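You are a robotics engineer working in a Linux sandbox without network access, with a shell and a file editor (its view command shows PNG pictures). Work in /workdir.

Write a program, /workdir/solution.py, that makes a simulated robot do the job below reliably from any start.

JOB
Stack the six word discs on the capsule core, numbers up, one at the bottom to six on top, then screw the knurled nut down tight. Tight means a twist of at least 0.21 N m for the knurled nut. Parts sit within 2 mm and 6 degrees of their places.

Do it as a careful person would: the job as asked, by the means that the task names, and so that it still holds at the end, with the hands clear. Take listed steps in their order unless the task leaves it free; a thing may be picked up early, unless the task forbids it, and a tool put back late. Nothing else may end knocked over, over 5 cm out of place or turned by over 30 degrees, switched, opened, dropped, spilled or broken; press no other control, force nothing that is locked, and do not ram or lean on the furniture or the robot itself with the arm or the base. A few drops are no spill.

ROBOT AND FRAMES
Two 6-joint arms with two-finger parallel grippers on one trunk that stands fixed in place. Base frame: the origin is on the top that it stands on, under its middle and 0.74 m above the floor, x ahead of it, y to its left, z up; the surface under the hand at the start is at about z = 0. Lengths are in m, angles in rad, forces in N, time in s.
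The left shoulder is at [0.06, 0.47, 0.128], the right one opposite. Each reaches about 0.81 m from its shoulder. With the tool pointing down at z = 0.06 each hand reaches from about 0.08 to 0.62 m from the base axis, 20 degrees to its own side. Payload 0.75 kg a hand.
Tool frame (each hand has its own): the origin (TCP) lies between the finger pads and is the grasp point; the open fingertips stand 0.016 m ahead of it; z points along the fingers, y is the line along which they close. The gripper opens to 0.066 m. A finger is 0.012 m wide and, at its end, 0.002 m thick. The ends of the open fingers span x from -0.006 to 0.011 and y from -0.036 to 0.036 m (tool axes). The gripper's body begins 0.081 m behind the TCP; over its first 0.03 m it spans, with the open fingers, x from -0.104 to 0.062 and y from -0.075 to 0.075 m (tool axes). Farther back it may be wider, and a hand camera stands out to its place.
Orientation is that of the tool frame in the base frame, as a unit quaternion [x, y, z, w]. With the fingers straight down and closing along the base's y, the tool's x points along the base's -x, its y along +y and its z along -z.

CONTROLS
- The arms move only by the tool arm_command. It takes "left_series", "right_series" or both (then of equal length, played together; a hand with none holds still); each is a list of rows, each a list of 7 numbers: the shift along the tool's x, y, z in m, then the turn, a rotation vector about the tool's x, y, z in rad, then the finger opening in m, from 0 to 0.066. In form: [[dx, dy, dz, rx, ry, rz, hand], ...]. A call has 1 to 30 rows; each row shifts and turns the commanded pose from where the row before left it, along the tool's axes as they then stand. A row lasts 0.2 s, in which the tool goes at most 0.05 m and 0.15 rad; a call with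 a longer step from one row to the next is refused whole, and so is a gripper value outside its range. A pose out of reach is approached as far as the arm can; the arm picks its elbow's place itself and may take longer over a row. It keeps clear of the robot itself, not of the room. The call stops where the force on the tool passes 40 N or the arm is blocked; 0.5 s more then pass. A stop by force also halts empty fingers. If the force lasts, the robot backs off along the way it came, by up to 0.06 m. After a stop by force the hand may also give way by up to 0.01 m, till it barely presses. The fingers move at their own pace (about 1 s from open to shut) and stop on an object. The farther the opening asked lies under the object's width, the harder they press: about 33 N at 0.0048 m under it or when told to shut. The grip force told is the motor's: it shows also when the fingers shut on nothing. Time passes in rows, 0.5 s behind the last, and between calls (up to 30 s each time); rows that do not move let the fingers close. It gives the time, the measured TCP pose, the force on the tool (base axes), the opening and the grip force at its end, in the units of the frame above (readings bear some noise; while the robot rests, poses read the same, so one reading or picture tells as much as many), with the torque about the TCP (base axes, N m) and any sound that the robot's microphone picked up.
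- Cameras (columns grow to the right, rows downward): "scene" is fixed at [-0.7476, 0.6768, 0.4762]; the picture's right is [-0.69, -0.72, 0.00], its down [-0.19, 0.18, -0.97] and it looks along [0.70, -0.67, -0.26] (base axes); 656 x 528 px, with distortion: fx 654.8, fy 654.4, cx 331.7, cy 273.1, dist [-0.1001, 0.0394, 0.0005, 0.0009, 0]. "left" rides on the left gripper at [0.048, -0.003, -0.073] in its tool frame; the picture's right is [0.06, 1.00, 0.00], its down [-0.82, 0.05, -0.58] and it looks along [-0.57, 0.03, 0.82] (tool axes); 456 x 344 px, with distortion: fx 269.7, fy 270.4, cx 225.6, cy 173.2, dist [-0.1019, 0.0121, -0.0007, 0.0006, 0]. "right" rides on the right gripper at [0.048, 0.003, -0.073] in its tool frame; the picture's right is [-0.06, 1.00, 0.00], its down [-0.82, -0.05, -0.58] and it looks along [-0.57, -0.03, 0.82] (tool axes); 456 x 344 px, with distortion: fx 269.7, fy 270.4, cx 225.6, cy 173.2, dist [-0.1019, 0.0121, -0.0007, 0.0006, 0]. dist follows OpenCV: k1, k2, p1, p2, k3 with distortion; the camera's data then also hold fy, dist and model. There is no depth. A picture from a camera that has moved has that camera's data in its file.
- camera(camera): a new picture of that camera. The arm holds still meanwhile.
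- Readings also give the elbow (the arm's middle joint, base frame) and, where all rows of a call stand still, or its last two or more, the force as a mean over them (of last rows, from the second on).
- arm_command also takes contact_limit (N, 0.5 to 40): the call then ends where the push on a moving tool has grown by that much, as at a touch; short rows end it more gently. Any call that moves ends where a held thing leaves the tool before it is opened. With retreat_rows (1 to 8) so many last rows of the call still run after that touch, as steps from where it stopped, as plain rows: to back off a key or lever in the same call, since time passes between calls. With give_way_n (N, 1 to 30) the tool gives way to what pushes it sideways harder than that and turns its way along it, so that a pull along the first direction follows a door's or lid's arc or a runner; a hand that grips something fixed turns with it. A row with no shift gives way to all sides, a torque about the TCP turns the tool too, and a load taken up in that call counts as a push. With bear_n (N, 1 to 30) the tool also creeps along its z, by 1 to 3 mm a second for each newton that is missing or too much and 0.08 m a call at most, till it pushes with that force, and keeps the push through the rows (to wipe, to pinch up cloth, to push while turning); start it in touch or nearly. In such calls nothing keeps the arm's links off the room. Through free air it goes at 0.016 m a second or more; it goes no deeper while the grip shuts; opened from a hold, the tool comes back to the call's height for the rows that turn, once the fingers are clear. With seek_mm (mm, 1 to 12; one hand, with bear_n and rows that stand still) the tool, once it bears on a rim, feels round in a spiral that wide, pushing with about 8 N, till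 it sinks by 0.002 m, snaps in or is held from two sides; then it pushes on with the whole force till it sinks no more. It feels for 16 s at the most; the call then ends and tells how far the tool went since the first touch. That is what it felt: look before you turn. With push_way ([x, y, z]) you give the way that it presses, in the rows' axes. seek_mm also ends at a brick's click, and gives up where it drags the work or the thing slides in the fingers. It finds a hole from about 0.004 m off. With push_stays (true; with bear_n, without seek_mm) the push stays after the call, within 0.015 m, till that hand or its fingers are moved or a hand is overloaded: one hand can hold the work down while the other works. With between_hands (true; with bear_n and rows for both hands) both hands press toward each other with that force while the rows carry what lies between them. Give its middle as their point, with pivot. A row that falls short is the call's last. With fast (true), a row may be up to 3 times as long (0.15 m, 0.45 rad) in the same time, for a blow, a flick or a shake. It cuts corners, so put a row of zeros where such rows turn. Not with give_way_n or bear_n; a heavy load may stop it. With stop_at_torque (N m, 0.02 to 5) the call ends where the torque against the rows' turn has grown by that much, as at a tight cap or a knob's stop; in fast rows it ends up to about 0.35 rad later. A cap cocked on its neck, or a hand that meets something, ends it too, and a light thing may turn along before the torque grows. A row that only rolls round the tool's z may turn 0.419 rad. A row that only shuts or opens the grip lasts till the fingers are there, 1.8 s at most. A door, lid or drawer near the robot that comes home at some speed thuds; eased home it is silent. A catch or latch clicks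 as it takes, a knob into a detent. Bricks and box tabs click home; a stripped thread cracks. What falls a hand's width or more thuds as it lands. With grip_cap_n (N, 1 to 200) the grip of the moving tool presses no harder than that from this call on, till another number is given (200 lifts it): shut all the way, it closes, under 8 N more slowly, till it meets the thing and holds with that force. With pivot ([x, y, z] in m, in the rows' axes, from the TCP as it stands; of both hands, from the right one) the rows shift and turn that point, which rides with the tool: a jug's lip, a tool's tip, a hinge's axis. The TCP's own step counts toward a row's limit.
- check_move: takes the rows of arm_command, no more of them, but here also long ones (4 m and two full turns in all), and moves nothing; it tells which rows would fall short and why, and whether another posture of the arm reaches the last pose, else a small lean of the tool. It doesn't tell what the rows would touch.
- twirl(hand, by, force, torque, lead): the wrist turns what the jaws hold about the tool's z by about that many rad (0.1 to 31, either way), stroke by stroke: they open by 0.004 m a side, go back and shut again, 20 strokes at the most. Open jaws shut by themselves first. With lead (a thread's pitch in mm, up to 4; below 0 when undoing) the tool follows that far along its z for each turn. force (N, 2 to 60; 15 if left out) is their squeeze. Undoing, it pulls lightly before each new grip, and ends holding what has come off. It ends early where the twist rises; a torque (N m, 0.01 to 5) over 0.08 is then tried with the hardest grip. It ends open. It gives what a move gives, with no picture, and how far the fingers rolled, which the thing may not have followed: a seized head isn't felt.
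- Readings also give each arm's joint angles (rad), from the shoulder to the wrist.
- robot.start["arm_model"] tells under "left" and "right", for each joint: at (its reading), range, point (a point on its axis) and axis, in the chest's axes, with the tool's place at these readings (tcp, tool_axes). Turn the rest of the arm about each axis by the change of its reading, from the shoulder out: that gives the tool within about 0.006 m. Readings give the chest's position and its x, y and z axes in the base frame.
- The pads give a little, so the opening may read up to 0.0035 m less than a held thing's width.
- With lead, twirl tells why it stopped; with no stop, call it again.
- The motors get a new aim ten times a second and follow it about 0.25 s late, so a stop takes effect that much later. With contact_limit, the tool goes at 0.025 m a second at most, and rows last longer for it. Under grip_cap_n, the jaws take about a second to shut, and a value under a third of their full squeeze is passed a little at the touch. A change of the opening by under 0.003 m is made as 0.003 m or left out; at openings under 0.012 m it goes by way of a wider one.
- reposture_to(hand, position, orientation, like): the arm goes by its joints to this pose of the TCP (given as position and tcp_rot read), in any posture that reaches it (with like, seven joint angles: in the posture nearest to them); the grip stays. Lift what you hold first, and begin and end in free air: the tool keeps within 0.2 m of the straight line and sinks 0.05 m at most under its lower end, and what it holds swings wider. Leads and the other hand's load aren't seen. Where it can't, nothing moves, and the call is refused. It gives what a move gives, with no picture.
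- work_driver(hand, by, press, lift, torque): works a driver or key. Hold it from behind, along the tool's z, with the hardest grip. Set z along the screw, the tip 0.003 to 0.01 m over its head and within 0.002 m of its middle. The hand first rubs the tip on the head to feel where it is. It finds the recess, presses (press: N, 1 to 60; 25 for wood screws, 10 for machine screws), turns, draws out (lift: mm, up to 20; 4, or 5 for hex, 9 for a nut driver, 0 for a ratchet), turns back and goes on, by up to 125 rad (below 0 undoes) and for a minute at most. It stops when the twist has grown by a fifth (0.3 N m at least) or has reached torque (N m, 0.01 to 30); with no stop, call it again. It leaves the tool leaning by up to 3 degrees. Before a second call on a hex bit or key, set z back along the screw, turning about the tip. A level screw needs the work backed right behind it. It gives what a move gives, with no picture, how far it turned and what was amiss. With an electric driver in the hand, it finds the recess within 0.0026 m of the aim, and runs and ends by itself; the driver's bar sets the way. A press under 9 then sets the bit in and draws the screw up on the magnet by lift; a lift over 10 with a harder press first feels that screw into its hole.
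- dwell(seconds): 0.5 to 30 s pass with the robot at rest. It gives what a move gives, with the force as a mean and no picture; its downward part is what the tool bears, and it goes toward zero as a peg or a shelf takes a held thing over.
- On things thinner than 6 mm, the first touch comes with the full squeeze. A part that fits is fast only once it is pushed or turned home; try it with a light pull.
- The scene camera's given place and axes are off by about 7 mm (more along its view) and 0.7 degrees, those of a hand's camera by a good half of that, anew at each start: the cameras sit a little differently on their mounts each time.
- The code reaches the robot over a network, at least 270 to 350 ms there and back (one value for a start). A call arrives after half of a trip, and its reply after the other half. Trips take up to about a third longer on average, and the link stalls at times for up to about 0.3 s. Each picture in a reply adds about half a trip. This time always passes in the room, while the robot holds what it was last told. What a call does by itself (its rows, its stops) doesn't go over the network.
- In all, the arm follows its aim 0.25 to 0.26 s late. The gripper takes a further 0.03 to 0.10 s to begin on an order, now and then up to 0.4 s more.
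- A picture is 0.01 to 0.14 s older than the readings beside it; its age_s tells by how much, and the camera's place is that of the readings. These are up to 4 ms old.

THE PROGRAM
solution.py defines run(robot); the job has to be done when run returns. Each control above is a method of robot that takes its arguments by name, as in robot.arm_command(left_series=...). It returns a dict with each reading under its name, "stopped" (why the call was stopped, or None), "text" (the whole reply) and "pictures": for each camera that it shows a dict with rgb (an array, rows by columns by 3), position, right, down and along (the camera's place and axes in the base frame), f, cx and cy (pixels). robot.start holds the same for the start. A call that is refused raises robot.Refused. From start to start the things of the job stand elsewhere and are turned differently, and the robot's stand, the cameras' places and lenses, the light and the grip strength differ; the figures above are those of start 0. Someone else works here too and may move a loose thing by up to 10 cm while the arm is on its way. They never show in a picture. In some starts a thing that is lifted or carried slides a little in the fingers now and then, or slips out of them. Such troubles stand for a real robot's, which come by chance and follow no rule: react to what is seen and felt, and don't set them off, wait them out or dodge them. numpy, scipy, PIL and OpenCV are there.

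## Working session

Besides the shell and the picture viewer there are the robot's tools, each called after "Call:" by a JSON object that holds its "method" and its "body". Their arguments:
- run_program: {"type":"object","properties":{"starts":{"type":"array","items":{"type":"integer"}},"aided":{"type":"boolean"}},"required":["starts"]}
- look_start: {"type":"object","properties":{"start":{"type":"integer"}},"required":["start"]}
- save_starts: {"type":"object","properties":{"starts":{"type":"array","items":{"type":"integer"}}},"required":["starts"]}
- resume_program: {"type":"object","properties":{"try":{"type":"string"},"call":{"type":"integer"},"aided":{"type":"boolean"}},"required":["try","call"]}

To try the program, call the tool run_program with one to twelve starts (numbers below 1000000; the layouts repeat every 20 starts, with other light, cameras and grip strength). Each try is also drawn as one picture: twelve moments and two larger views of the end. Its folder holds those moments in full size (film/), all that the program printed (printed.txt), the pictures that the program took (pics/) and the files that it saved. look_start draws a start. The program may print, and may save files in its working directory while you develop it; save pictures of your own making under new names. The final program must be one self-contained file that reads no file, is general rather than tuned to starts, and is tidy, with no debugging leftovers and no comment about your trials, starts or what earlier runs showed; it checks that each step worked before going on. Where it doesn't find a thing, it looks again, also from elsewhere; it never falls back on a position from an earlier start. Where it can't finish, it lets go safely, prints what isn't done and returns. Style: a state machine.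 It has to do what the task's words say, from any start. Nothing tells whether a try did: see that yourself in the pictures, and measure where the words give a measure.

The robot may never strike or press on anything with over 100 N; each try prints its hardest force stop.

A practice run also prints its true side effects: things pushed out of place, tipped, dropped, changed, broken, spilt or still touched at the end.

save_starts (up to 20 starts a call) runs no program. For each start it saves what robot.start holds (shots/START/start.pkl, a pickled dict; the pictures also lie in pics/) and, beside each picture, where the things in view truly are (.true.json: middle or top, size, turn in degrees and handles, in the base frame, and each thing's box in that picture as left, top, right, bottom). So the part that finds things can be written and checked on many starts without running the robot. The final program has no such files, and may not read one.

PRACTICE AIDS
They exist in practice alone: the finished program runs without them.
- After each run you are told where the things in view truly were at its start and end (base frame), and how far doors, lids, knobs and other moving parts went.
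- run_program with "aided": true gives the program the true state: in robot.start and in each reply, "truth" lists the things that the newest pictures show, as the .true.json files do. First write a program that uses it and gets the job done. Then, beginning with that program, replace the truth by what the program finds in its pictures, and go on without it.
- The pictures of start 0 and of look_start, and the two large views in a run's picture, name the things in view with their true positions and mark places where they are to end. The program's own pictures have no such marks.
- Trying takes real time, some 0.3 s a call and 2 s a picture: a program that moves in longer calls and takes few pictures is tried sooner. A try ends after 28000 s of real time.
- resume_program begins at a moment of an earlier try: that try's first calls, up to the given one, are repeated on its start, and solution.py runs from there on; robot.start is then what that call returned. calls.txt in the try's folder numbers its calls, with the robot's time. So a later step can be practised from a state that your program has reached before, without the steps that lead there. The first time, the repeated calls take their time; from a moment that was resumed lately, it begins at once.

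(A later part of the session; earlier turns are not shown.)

```bash
cd /workdir && cat src/20_vision.py
```

```text
# ---------------------------------------------------------------- pictures

class Picture:
    """A hand camera's picture, with the poses of the camera and the tool when it was taken."""

    def __init__(self, data, camera, tool, gap):
        self.image = np.asarray(data["rgb"], np.float32)
        self.crisp = self.image - cv2.GaussianBlur(self.image, (0, 0), 3.0)
        self.focal = np.array([data["f"], data.get("fy", data["f"])], float)
        self.centre = np.array([data["cx"], data["cy"]], float)
        self.lens = np.array(data.get("dist", np.zeros(5)), float)
        self.camera, self.tool, self.gap = camera, tool, gap
        brightness = self.image.mean(axis=2)
        bright = brightness > 0.65 * np.percentile(brightness, 90)
        self.white = np.median(self.image[bright], axis=0)
        self.level = float(self.white.mean())
        self.fingers = self.mask([])
        for side in (1, -1):
            a, b, c, d = self.project(tool.place(finger_outline(gap, side)))
            wedge = np.array([b + 900 * unit(a - b), b, c, c + 900 * unit(d - c)])
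            cv2.fillConvexPoly(self.fingers, np.round(wedge).astype(np.int32), 1)
        self.fingers = cv2.dilate(self.fingers, np.ones((7, 7), np.uint8))

    def project(self, points):
        local = self.camera.local(points)
        depth = np.maximum(local[..., 2], 0.01)
        x, y = np.clip(local[..., 0] / depth, -1.5, 1.5), np.clip(local[..., 1] / depth, -1.5, 1.5)
        k1, k2, p1, p2, k3 = self.lens
        r = x * x + y * y
        gain = 1 + r * (k1 + r * (k2 + r * k3))
        u = x * gain + 2 * p1 * x * y + p2 * (r + 2 * x * x)
        v = y * gain + p1 * (r + 2 * y * y) + 2 * p2 * x * y
        return np.stack([u, v], axis=-1) * self.focal + self.centre

    def pixel_size(self, point):
        return float(self.camera.local(point)[2] / self.focal[0])

    def sample(self, pixels, crisp=False):
        """The colours at these pixels; if crisp, less the soft shading around them."""
        grid = pixels.astype(np.float32).reshape(pixels.shape[0], -1, 2)
        values = cv2.remap(self.crisp if crisp else self.image, grid, None, cv2.INTER_LINEAR, borderMode=cv2.BORDER_REPLICATE)
        return values.reshape(pixels.shape[:-1] + (3,))

    def mask(self, solids, margin=0):
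        """The pixels that these convex solids cover."""
        covered = np.zeros(self.image.shape[:2], np.uint8)
        for solid in solids:
            hull = cv2.convexHull(np.round(self.project(solid) * 16).astype(np.int32))
            cv2.fillConvexPoly(covered, hull, 1, shift=4)
        return cv2.dilate(covered, np.ones((2 * margin + 1,) * 2, np.uint8))

    def shows(self, pixels, hidden):
        """Which of these pixels lie in the picture and outside the mask."""
        height, width = hidden.shape
        u, v = np.round(pixels[..., 0]).astype(int), np.round(pixels[..., 1]).astype(int)
        inside = (u > 2) & (u < width - 3) & (v > 2) & (v < height - 3)
        return inside & (hidden[np.clip(v, 0, height - 1), np.clip(u, 0, width - 1)] == 0)

    def outline(self, pose, solid, spacing=2.5):
        """Points on a convex solid's outline, in its own frame, with their outward normals."""
        pixels = self.project(pose.place(solid))
        first = cv2.convexHull(pixels.astype(np.float32), returnPoints=False).ravel()
        second = np.roll(first, -1)
        sides = pixels[second] - pixels[first]
        lengths = np.maximum(np.linalg.norm(sides, axis=1), 1e-6)
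        ends = np.cumsum(lengths)
        along = np.linspace(0, ends[-1], int(np.clip(ends[-1] / spacing, 24, 200)), endpoint=False)
        side = np.searchsorted(ends, along, side="right")
        share = (1 - (ends[side] - along) / lengths[side])[:, None]
        normals = unit(sides[side][:, ::-1] * [1, -1])
        return solid[first[side]] * (1 - share) + solid[second[side]] * share, normals

    def edges(self, pixels, normals, reach, polarity):
        """The offset of the edge along each normal, and its contrast.

        Polarity 1 asks for an edge that is brighter outside, -1 darker outside, 0 for any.
        """
        steps = np.arange(-reach - 1.5, reach + 1.51, 0.5)
        lines = pixels[:, None] + steps[None, :, None] * normals[:, None]
        sideways = normals[:, None, ::-1] * [1, -1]
        profile = sum(self.sample(lines + shift * sideways) for shift in (-1, 0, 1)) / 3
        change, steps = profile[:, 3:] - profile[:, :-3], (steps[3:] + steps[:-3]) / 2
        polarity = np.broadcast_to(polarity, len(pixels))[:, None]
        slope = np.where(polarity == 0, np.linalg.norm(change, axis=2) / np.sqrt(3),
                         change.mean(axis=2) * polarity)
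        peaks = (slope[:, 1:-1] >= slope[:, :-2]) & (slope[:, 1:-1] >= slope[:, 2:])
        merit = np.where(peaks, slope[:, 1:-1], 0) * np.exp(-0.5 * (steps[1:-1] / reach) ** 2)
        best, rows = merit.argmax(axis=1) + 1, np.arange(len(pixels))
        before, peak, after = (slope[rows, best + k] for k in (-1, 0, 1))
        fraction = (after - before) / np.maximum(2 * (2 * peak - before - after), 1e-6)
        contrast = np.where(merit.max(axis=1) > 0, peak, 0) / self.level
        return steps[best] + 0.5 * np.clip(fraction, -1, 1), contrast

    def plan_view(self, z, cell, hidden):
        """The picture laid out on the level z: its points, their colours and which are seen."""
        x, y, height = self.camera.position - z * UP
        span = 1.35 * height
        xs = np.arange(max(WORK_AREA[0], x - span), min(WORK_AREA[1], x + span), cell)
        ys = np.arange(max(WORK_AREA[2], y - span), min(WORK_AREA[3], y + span), cell)
        points = np.stack(np.broadcast_arrays(xs[None], ys[:, None], z), axis=-1)
        pixels = self.project(points)
        seen = self.shows(pixels, hidden) & (np.hypot(points[..., 0] - x, points[..., 1] - y) < span)
        return points, self.sample(pixels), seen


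def finger_outline(gap, side):
    return (FINGER_OUTLINE + [0, gap / 2, 0]) * [1, side, 1]


def strongest(score, least, spacing, most):
    """The row and column of the highest local peaks of a score map."""
    peaks = (score >= cv2.dilate(score, np.ones((spacing, spacing), np.uint8))) & (score > least)
    return sorted(zip(*np.nonzero(peaks)), key=lambda cell: -score[cell])[:most]


@dataclass
class Fit:
    pose: Pose
    support: float   # the share of the visible outline that lies on an edge
    visible: float   # the share of the outline that is in view


def slide_onto_edges(picture, pose, contour, reach):
    """Shift a model across the view to where most of its outline lies on edges."""
    points, normals, polarity, _ = contour(pose)
    if len(points) < 12:
        return pose
    pixels = picture.project(pose.place(points))
    steps = np.arange(-reach, reach + 0.1, 1.5)
    shifts = np.stack(np.meshgrid(steps, steps), axis=-1).reshape(-1, 1, 2)
    change = picture.sample(pixels + shifts + 1.5 * normals) - picture.sample(pixels + shifts - 1.5 * normals)
    slope = np.where(polarity == 0, np.linalg.norm(change, axis=2) / np.sqrt(3), change.mean(axis=2) * polarity)
    best = shifts[np.tanh(slope / (0.15 * picture.level)).mean(axis=1).argmax(), 0]
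    shift = picture.camera.axes[:, :2] @ best * picture.pixel_size(pose.position)
    return Pose(pose.position + shift, pose.axes)


def fit_contour(picture, pose, contour, reaches, shift_slack, turn_slack, least_contrast):
    """Move a model until its outline lies on the picture's edges.

    contour(pose) gives the visible outline's points, normals and polarities, and its share of
    the whole. The slacks tell how far the model may plausibly be from the pose given.
    """
    guess = pose
    stiffness = 1 / np.r_[np.broadcast_to(shift_slack, 3), np.broadcast_to(turn_slack, 3)] ** 2
    for reach in reaches:
        points, normals, polarity, visible = contour(pose)
        if len(points) < 12:
            return Fit(pose, 0.0, 0.0)
        pixels = picture.project(pose.place(points))
        offsets, contrast = picture.edges(pixels, normals, reach, polarity)
        targets = pixels + offsets[:, None] * normals
        trust = np.clip(contrast / least_contrast - 0.7, 0, 1)
        for _ in range(4):
            world = pose.place(points)
            pixels = picture.project(world)
            miss = ((targets - pixels) * normals).sum(axis=1)
            slopes = np.stack([((picture.project(world + 1e-5 * axis) - pixels) * normals).sum(axis=1) / 1e-5
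                               for axis in np.eye(3)], axis=1)
            slopes = np.hstack([slopes, np.cross(world - pose.position, slopes)])
            weights = trust / (1 + (miss / (0.25 * reach)) ** 2)
            drift = np.r_[pose.position - guess.position, turn_vector(pose.axes @ guess.axes.T)]
            step = np.linalg.solve(slopes.T @ (slopes * weights[:, None]) + np.diag(stiffness),
                                   slopes.T @ (weights * miss) - stiffness * drift)
            pose = Pose(pose.position + step[:3], turn(step[3:]) @ pose.axes)
    return Fit(pose, float(np.mean((contrast > least_contrast) & (np.abs(miss) < 0.9))), visible)


# ---------------------------------------------------------------- what the pictures show

def fit_fingers(picture):
    """Where the fingertips, and so the tool, truly are in the picture."""
    def contour(pose):
        points, normals = [], []
        for side in (1, -1):
            corners = finger_outline(picture.gap, side)
            pixels = picture.project(pose.place(corners))
            for k in range(3):
                share = np.linspace(0.14, 0.86, 16)[:, None]
                points.append(corners[k] * (1 - share) + corners[k + 1] * share)
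                normals.append(np.tile(unit(pixels[k + 1] - pixels[k])[::-1] * [-side, side], (16, 1)))
        return np.vstack(points), np.vstack(normals), np.ones(96), 1.0

    pose = slide_onto_edges(picture, picture.tool, contour, 30)
    return fit_contour(picture, pose, contour, (9, 5, 3, 2, 2), 0.01, 1e-5, 0.08)


def fit_holder(picture, pose, covers, turn_slack, search):
    """Fit the core's holder; covers are solids that may stand in front of it."""
    hidden = picture.fingers | picture.mask(covers, 4)

    def contour(pose):
        solids = [pose.place(solid) for solid in HOLDER_SOLIDS]
        body = picture.mask(solids)
        collar = picture.mask(solids[1:] + [pose.place(prism(SHAFT_RADIUS, 0, CORE_TIP, 12))], 2)
        pieces, whole = [], 0
        for solid, polarity in [(s, 1) for s in HOLDER_SOLIDS] + [(b, -1) for b in HOLDER_BOLTS]:
            points, normals = picture.outline(pose, solid)
            pixels = picture.project(pose.place(points))
            beside = np.clip(pixels + 2 * normals, 3, np.array(body.shape[::-1]) - 4)
            outer = picture.shows(beside, body if polarity > 0 else collar)
            keep = outer & picture.shows(pixels, hidden)
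            pieces.append((points[keep], normals[keep], np.full(keep.sum(), polarity)))
            whole += outer.sum()
        points, normals, polarity = (np.concatenate(column) for column in zip(*pieces))
        return points, normals, polarity, len(points) / max(whole, len(points), 1)

    pose = slide_onto_edges(picture, pose, contour, search / picture.pixel_size(pose.position))
    return fit_contour(picture, pose, contour, (7, 5, 3, 2, 2), 0.02, turn_slack, 0.05)


def find_holder(picture):
    """The best fit of the holder anywhere in the picture, or None."""
    cell = 0.002
    points, colours, seen = picture.plan_view(0.008, cell, picture.fingers)
    darkness = (np.clip((0.5 - colours.mean(axis=2) / picture.level) / 0.12, -1, 1) * seen).astype(np.float32)
    x, y = np.meshgrid(np.arange(-30, 31) * cell, np.arange(-30, 31) * cell)
    yaws, scores = np.radians(np.arange(0, 180, 12)), []
    for yaw in yaws:
        across, along = x * np.cos(yaw) + y * np.sin(yaw), y * np.cos(yaw) - x * np.sin(yaw)
        beyond = np.minimum(np.hypot(x, y) - 0.026, np.maximum(abs(across) - 0.012, abs(along) - 0.044))
        inner, outer = (beyond < -0.001) & (np.hypot(x, y) > 0.019), (beyond > 0.004) & (beyond < 0.012)
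        scores.append(cv2.filter2D(darkness, -1, inner / inner.sum() - outer / outer.sum(),
                                   borderType=cv2.BORDER_CONSTANT))
    scores, fits = np.array(scores), []
    for peak in strongest(scores.max(axis=0), 0.8, 15, 4):
        guess = upright(points[peak] * [1, 1, 0], yaws[scores[:, peak[0], peak[1]].argmax()])
        fit = fit_holder(picture, guess, [], (0.03, 0.03, 0.2), 0.01)
        fit = fit_holder(picture, fit.pose, [], (0.03, 0.03, 0.1), 0.0)
        if fit.support > 0.7 and fit.visible > 0.6 and abs(fit.pose.position[2]) < 0.04 and slant(fit.pose.axes) < 0.2:
            fits.append(fit)
    return max(fits, key=lambda fit: fit.support * fit.visible, default=None)


def part_contour(picture, part, pose, hidden):
    """The rim of the top face and, for a disc, that of its hole; for the nut, its wall's outline."""
    pieces = [picture.outline(pose, ring(RIM_RADIUS[part == NUT]))]
    if part == NUT:
        points, normals = picture.outline(pose, part_solid(NUT))
        pieces.append((points[points[:, 2] < -0.001], normals[points[:, 2] < -0.001]))
    else:
        pieces.append(picture.outline(pose, ring(HOLE_RADIUS)))
    points, normals = (np.concatenate(column) for column in zip(*pieces))
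    keep = picture.shows(picture.project(pose.place(points)), hidden)
    return points[keep], normals[keep], np.zeros(keep.sum()), keep.mean()


def search_part(picture, part, pose, hidden, across, along):
    """Try a part at all places within these distances across and along the line of sight."""
    points, normals, _, _ = part_contour(picture, part, pose, hidden)
    if len(points) < 12:
        return pose
    size, sight = picture.pixel_size(pose.position), unit(pose.position - picture.camera.position)
    middle = picture.project(pose.position)
    spokes = picture.project(pose.place(points)) - middle
    distance = np.linalg.norm(pose.position - picture.camera.position)
    step = max(0.8, across / size / 12)
    steps = np.arange(-int(across / size / step), int(across / size / step) + 1) * step
    shifts = np.stack(np.meshgrid(steps, steps), axis=-1).reshape(-1, 1, 2)
    best = (-1.0, pose)
    for farther in np.linspace(-along, along, 2 * int(along / distance * np.abs(spokes).max() / 0.7) + 3):
        pixels = middle + spokes * distance / (distance + farther) + shifts
        change = picture.sample(pixels + normals, True) - picture.sample(pixels - normals, True)
        change = cv2.blur(change, (3, 1))
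        score = np.tanh(np.linalg.norm(change, axis=2) / (0.12 * picture.level)).mean(axis=1)
        if score.max() > best[0]:
            shift = picture.camera.axes[:, :2] @ shifts[score.argmax(), 0] * size * (1 + farther / distance)
            best = (score.max(), Pose(pose.position + sight * farther + shift, pose.axes))
    return best[1]


def fit_part(picture, part, pose, hidden, across, along, turn_slack=0.01):
    """Fit a disc or the nut near this pose of its top face."""
    pose = search_part(picture, part, pose, hidden, across, along)
    return fit_contour(picture, pose, lambda pose: part_contour(picture, part, pose, hidden),
                       (2, 1.5, 1.5), 0.003, turn_slack, 0.02)


def read_face(picture, pose, hidden):
    """The colour of a round face against the table's white, and how much print it bears."""
    pixels = picture.project(pose.place(np.vstack([ring(r) for r in np.linspace(0.0058, 0.0118, 6)])))
    seen = picture.shows(pixels, hidden).reshape(6, -1)
    if seen.mean() < 0.2:
        return np.zeros(3), 0.0
    colours = picture.sample(pixels).reshape(6, -1, 3) / picture.white
    shade = colours.mean(axis=2)
    detail = np.abs(shade - (np.roll(shade, 3, axis=1) + np.roll(shade, -3, axis=1)) / 2)
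    colour = np.median(colours[seen], axis=0)
    return colour, float(np.percentile(detail[seen], 80) / max(colour.mean(), 0.05))


def disc_by_colour(colour):
    """The number of the coloured disc that has this colour; None for a grey."""
    hue, saturation, _ = cv2.cvtColor(np.float32([[colour]]), cv2.COLOR_RGB2HSV)[0, 0]
    if saturation < 0.2:
        return None
    return min(DISC_HUES, key=lambda disc: abs(wrap(np.radians(hue - DISC_HUES[disc]))))


def round_spots(picture, hidden):
    """Rough poses of whatever is round and about as wide as a disc, best first."""
    level = 0.014
    cell = float(np.clip(0.005 * (picture.camera.position[2] - level), 0.0008, 0.0014))
    points, colours, seen = picture.plan_view(level, cell, hidden)
    colours = cv2.GaussianBlur(colours / picture.level, (0, 0), 0.8)
    dx, dy = (cv2.Sobel(colours, cv2.CV_32F, *order, scale=0.125) for order in ((1, 0), (0, 1)))
    weight = (seen / ((dx * dx + dy * dy).sum(axis=2) + 0.025 ** 2)).astype(np.float32)
    cosine, sine = (dx * dx - dy * dy).sum(axis=2) * weight, (2 * dx * dy).sum(axis=2) * weight
    half = int(0.021 / cell)
    x, y = np.meshgrid(np.arange(-half, half + 1) * cell, np.arange(-half, half + 1) * cell)
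    radii, scores, bearing = np.arange(0.0125, 0.0181, 0.0011), [], 2 * np.arctan2(y, x)
    for radius in radii:
        band = np.exp(-0.5 * ((np.hypot(x, y) - radius) / 0.0006) ** 2)
        scores.append(sum(cv2.filter2D(field, -1, band * wave / band.sum(), borderType=cv2.BORDER_CONSTANT)
                          for field, wave in ((cosine, np.cos(bearing)), (sine, np.sin(bearing)))))
    return [points[peak] for peak in strongest(np.max(scores, axis=0), 0.25, int(0.016 / cell), 14)]


@dataclass
class Sighting:
    part: int
    fit: Fit
    printed: bool


def find_parts(picture, hidden):
    """The discs and the nut that the picture shows, by part."""
    found, eye = {}, picture.camera.position
    for point in round_spots(picture, hidden):
        def fitted(part):
            across = 0.005 if part == NUT else 0.002
            return fit_part(picture, part, upright(point), hidden, across, 0.17 * np.linalg.norm(point - eye))

        fit = fitted(GREY_DISC)
        colour, print_ = read_face(picture, fit.pose, hidden)
        part = disc_by_colour(colour)
        if part is None:
            part = GREY_DISC if print_ > 0.08 and fit.support > 0.7 else NUT
        if part == NUT:
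            fit = fitted(NUT)
            colour, print_ = read_face(picture, fit.pose, hidden)
        plausible = (fit.support > (0.45 if part == NUT else 0.6) and fit.visible > 0.6 and colour.max() > 0.3
                     and -0.03 < fit.pose.position[2] < 0.06)
        DEBUG.append((part, plausible, fit, colour, print_))
        if plausible and (part not in found or fit.support > found[part].fit.support):
            found[part] = Sighting(part, fit, print_ > 0.08)
    return found
DEBUG=[]
```

```bash
cd /workdir && cat dev/base.py dev/kin.py dev/t1.py dev/t2.py; cat solution.py | tail -80
```

```text
import numpy as np, cv2, pickle, time
from scipy.spatial.transform import Rotation as Rot
np.set_printoptions(precision=4, suppress=True, linewidth=200)
def pose(r,h): return np.array(r[h+'_position']), Rot.from_quat(r[h+'_tcp_rot']).as_matrix()
DOWN=np.diag([-1.,1,-1])
def orient(yaw,tilt=0.0):
    return Rot.from_euler('z',yaw).as_matrix()@Rot.from_euler('y',-tilt).as_matrix()@DOWN
def rows_between(p0,R0,p1,R1,gap,step=0.03,turn=0.12):
    rv=Rot.from_matrix(R0.T@R1).as_rotvec()
    n=max(1,int(np.ceil(max(np.linalg.norm(p1-p0)/step,np.linalg.norm(rv)/turn))))
    rows=[];R=R0
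    for i in range(n):
        rows.append([*(R.T@(p1-p0)/n),*(rv/n),gap]); R=R@Rot.from_rotvec(rv/n).as_matrix()
    return [[float(v) for v in r] for r in rows]
LOG=[]
def log(tag,r):
    LOG.append((tag,r)); 
def dump():
    pickle.dump(LOG,open('log.pkl','wb'))
class Rig:
    def __init__(s,robot):
        s.robot=robot; r=robot.start; s.r=r
        s.T={}
        for t in r.get('truth',[]): s.T.setdefault(t['name'],[]).append(t)
        s.cmd={h:pose(r,h) for h in ('left','right')}
        s.gap={'left':0.066,'right':0.066}
        log('start',r)
    def go(s,h,p,R=None,gap=None,step=0.03,turn=0.12,quiet=False,hold=0,**k):
        p=np.array(p,float)
        if R is None: R=s.cmd[h][1]
        if gap is not None: s.gap[h]=gap
        rows=rows_between(*s.cmd[h],p,R,s.gap[h],step,turn)+[[0,0,0,0,0,0,s.gap[h]]]*hold
        for i in range(0,len(rows),30):
            r=s.robot.arm_command(**{h+'_series':rows[i:i+30]},**k)
        s.cmd[h]=(p,R); s.r=r
        q,S=pose(r,h)
        if not quiet: print('GO',h,p,'err',np.round((q-p)*1000,1),np.round(np.degrees(Rot.from_matrix(S@R.T).as_rotvec()),1),r['stopped'],'F',r[h+'_contact_force'],'gap',r[h+'_finger_gap'],r[h+'_grasp_force'])
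        r['cmd']=(p,R); log('go',r)
        return r
    def cam(s,h,tag='cam'):
        r=s.robot.camera(camera=h); r['last']=s.r; log(tag,r); return r
import numpy as np
from scipy.spatial.transform import Rotation as Rot
J=[0,1,3,4,5,6]
class Kin:
    def __init__(s,start,h):
        m=start['arm_model'][h]; c=np.array(start['chest position'])
        s.at=np.array(m['at'])[J]; s.pt=np.array(m['point'])[J]+c; s.ax=np.array(m['axis'])[J]
        s.ax/=np.linalg.norm(s.ax,axis=1)[:,None]
        s.p=np.array(m['tcp'])+c; s.R=Rot.from_matrix(np.array(m['tool_axes']).T).as_matrix()
    def fk(s,q,jac=False):
        R=np.eye(3);t=np.zeros(3);A=[];P=[]
        for i in range(6):
            A.append(R@s.ax[i]);P.append(R@s.pt[i]+t)
            r=Rot.from_rotvec(s.ax[i]*(q[i]-s.at[i])).as_matrix()
            t=t+R@(s.pt[i]-r@s.pt[i]);R=R@r
        p=R@s.p+t;R=R@s.R
        if jac: return p,R,np.array([np.r_[np.cross(a,p-x),a] for a,x in zip(A,P)]).T
        return p,R
    def ik(s,p,R,q):
        q=np.array(q,float)
        for _ in range(30):
            a,B,Jm=s.fk(q,True)
            e=np.r_[p-a,Rot.from_matrix(R@B.T).as_rotvec()]
            d=np.linalg.solve(Jm,e); q+=d*min(1,0.3/max(1e-9,abs(d).max()))
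            if abs(d).max()<1e-7:break
        return q
import sys,pickle,glob,json,time; sys.path.insert(0,'dev')
exec(open('src/10_head.py').read()+open('src/20_vision.py').read())
from base import pose as rpose; from mont import mont
np.set_printoptions(precision=1,suppress=True,linewidth=200)
def mk(d,r,h):
    cam=Pose(np.array(d['position']),Rotation.from_matrix(np.array([d['right'],d['down'],d['along']]).T).as_matrix())
    return Picture(d,cam,Pose(*rpose(r,h)),r[h+'_finger_gap'])
if __name__=='__main__':
  A={'left':[],'right':[]}
  for s in range(20):
    d=pickle.load(open(f'shots/{s}/start.pkl','rb'));o=[]
    for h in A:
        p=mk(d['pictures'][h],d,h);f=fit_fingers(p);e=p.tool.local(f.pose.position)*1000;o+=[e,round(f.support,2)]
        if f.support>.8:A[h].append(e)
    print(s,*o)
  for h in A: print(h,np.mean(A[h],0),np.std(A[h],0),len(A[h]))
  L=pickle.load(open('runs/004_start13/log.pkl','rb'));idx,poses=pickle.load(open('dev/hold4.pkl','rb'))
  M=[];b=[];F=[]
  for i,(p,R) in zip(idx,poses):
    r=L[i][1];pic=mk(r['pictures']['left'],r['last'],'left');f=fit_fingers(pic)
    if f.support>.9:F.append(pic.tool.local(f.pose.position))
    if pic.tool.axes[2,2]<-.99 and L[i][0]=='core':
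        tcp=Pose(p+[.285,.05,0],R).place(pic.camera.local(pic.tool.position));M.append(np.c_[np.eye(3),pic.tool.axes[:,:2]]);b.append(tcp-pic.tool.position)
  print('fingers',np.mean(F,0)*1000,np.std(F,0)*1000,len(F),'roll axis',-np.linalg.lstsq(np.vstack(M),np.concatenate(b),rcond=None)[0][3:]*1000)
import sys; sys.path.insert(0,'dev')
from t1 import *
import t1
for run in sys.argv[1:]:
  L=pickle.load(open(f'runs/{run}/log.pkl','rb'));mount={}
  T=[t for t in L[0][1]['truth']]
  discs=[np.array(t['centre'])+[0,0,.001] for t in T if t['name']=='word disc']
  for i,(t,r) in enumerate(L):
    if t not in('survey','disc','nut','core','wide'):continue
    h=list(r['pictures'])[0];p=mk(r['pictures'][h],r['last'],h)
    if h not in mount:
        f=fit_fingers(p);mount[h]=f.pose.relative(p.camera)
    p=Picture(r['pictures'][h],p.tool.carry(mount[h]),p.tool,p.gap)
    tr={x['name']:np.array(x['centre']) for x in r['truth']}
    t0=time.time();f=find_holder(p);t1_=time.time();s=f'{run[4:]} {i} {h[0]} {t} '
    hid=p.fingers
    if f:
        s+='H s%.2f v%.2f %s %s'%(f.support,f.visible,(f.pose.position-tr.get('capsule core',np.zeros(3))*[1,1,0])*1000,np.degrees(turn_vector(f.pose.axes))[:2]);hid=hid|p.mask([f.pose.place(prism(.022,0,.022))])
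    elif 'capsule core' in tr: s+='H--'
    DEBUG.clear();F=find_parts(p,hid)
    for k in sorted(F):
        e=(F[k].fit.pose.position-(discs[k-1] if k<7 else tr.get('knurled nut',np.zeros(3))+[0,0,.007]))*1000
        s+=' | %d s%.2f %s'%(k,F[k].fit.support,np.round(e).astype(int))
    if 7 not in F and 'knurled nut' in tr:s+=' N--'
    print(s,'%.1f %.1f'%(t1_-t0,time.time()-t1_))
import numpy as np, cv2, pickle, time
from scipy.spatial.transform import Rotation as Rot
np.set_printoptions(precision=4, suppress=True, linewidth=200)
def pose(r,h): return np.array(r[h+'_position']), Rot.from_quat(r[h+'_tcp_rot']).as_matrix()
DOWN=np.diag([-1.,1,-1])
def orient(yaw,tilt=0.0):
    return Rot.from_euler('z',yaw).as_matrix()@Rot.from_euler('y',-tilt).as_matrix()@DOWN
def rows_between(p0,R0,p1,R1,gap,step=0.03,turn=0.12):
    rv=Rot.from_matrix(R0.T@R1).as_rotvec()
    n=max(1,int(np.ceil(max(np.linalg.norm(p1-p0)/step,np.linalg.norm(rv)/turn))))
    rows=[];R=R0
    for i in range(n):
        rows.append([*(R.T@(p1-p0)/n),*(rv/n),gap]); R=R@Rot.from_rotvec(rv/n).as_matrix()
    return [[float(v) for v in r] for r in rows]
LOG=[]
def log(tag,r):
    LOG.append((tag,r)); 
def dump():
    pickle.dump(LOG,open('log.pkl','wb'))
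class Rig:
    def __init__(s,robot):
        s.robot=robot; r=robot.start; s.r=r
        s.T={}
        for t in r.get('truth',[]): s.T.setdefault(t['name'],[]).append(t)
        s.cmd={h:pose(r,h) for h in ('left','right')}
        s.gap={'left':0.066,'right':0.066}
        log('start',r)
    def go(s,h,p,R=None,gap=None,step=0.03,turn=0.12,quiet=False,hold=0,**k):
        p=np.array(p,float)
        if R is None: R=s.cmd[h][1]
        if gap is not None: s.gap[h]=gap
        rows=rows_between(*s.cmd[h],p,R,s.gap[h],step,turn)+[[0,0,0,0,0,0,s.gap[h]]]*hold
        for i in range(0,len(rows),30):
            r=s.robot.arm_command(**{h+'_series':rows[i:i+30]},**k)
        s.cmd[h]=(p,R); s.r=r
        q,S=pose(r,h)
        if not quiet: print('GO',h,p,'err',np.round((q-p)*1000,1),np.round(np.degrees(Rot.from_matrix(S@R.T).as_rotvec()),1),r['stopped'],'F',r[h+'_contact_force'],'gap',r[h+'_finger_gap'],r[h+'_grasp_force'])
        r['cmd']=(p,R); log('go',r)
        return r
    def cam(s,h,tag='cam'):
        r=s.robot.camera(camera=h); r['last']=s.r; log(tag,r); return r
def run(robot):
    g=Rig(robot); T=g.T; D=np.radians
    for h,s in (('left',1),('right',-1)):
        p,R=g.cmd[h]
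        g.go(h,[p[0]-0.04,p[1],0.29],quiet=True)
        g.go(h,[0.24,0.36*s,0.25],orient(D(-90*s)),step=0.045,quiet=True)
    for h,s in (('left',1),('right',-1)):
        r=g.cam(h,'survey')
        for t in r['truth']:
            if t['name']=='capsule core': T['capsule core']=[t]
        for gap in (0.05,0.034):
            g.go(h,g.cmd[h][0],gap=gap,quiet=True); g.cam(h,'gap')
        g.go(h,[0.22,0.2*s,0.22],gap=0.066,step=0.045,quiet=True); r=g.cam(h,'survey')
        for t in r['truth']:
            if t['name']=='capsule core': T['capsule core']=[t]
        core=np.array(T['capsule core'][0]['centre'])
        if h=='left':
            for k,yaw,tilt,z in ((0,-80,0,0.08),(3,-90,0,0.06),(5,100,-15,0.07)):
                d=T['word disc'][k]['centre']
                g.go(h,[d[0],d[1],0.12],orient(D(yaw),D(tilt)),step=0.045,turn=0.14,quiet=True)
                g.go(h,[d[0],d[1],z],gap=0.046); g.cam(h,'disc')
            g.go(h,[0.24,0.3*s,0.2],orient(D(90)),step=0.045,turn=0.14,quiet=True)
            g.go(h,[0.24,0.4*s,0.25],orient(D(-20)),step=0.045,turn=0.14,quiet=True)
        else:
            n=T['knurled nut'][0]['centre']
            g.go(h,[n[0],n[1]-0.02,0.12],step=0.045,quiet=True); g.cam(h,'nut')
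            g.go(h,[n[0],n[1],0.05]); g.cam(h,'nut')
            g.go(h,[n[0],n[1],0.13],quiet=True)
            g.go(h,[core[0],core[1],0.12],step=0.045,quiet=True); g.cam(h,'core')
            g.go(h,[core[0],core[1],0.08]); g.cam(h,'core')
    dump()
```

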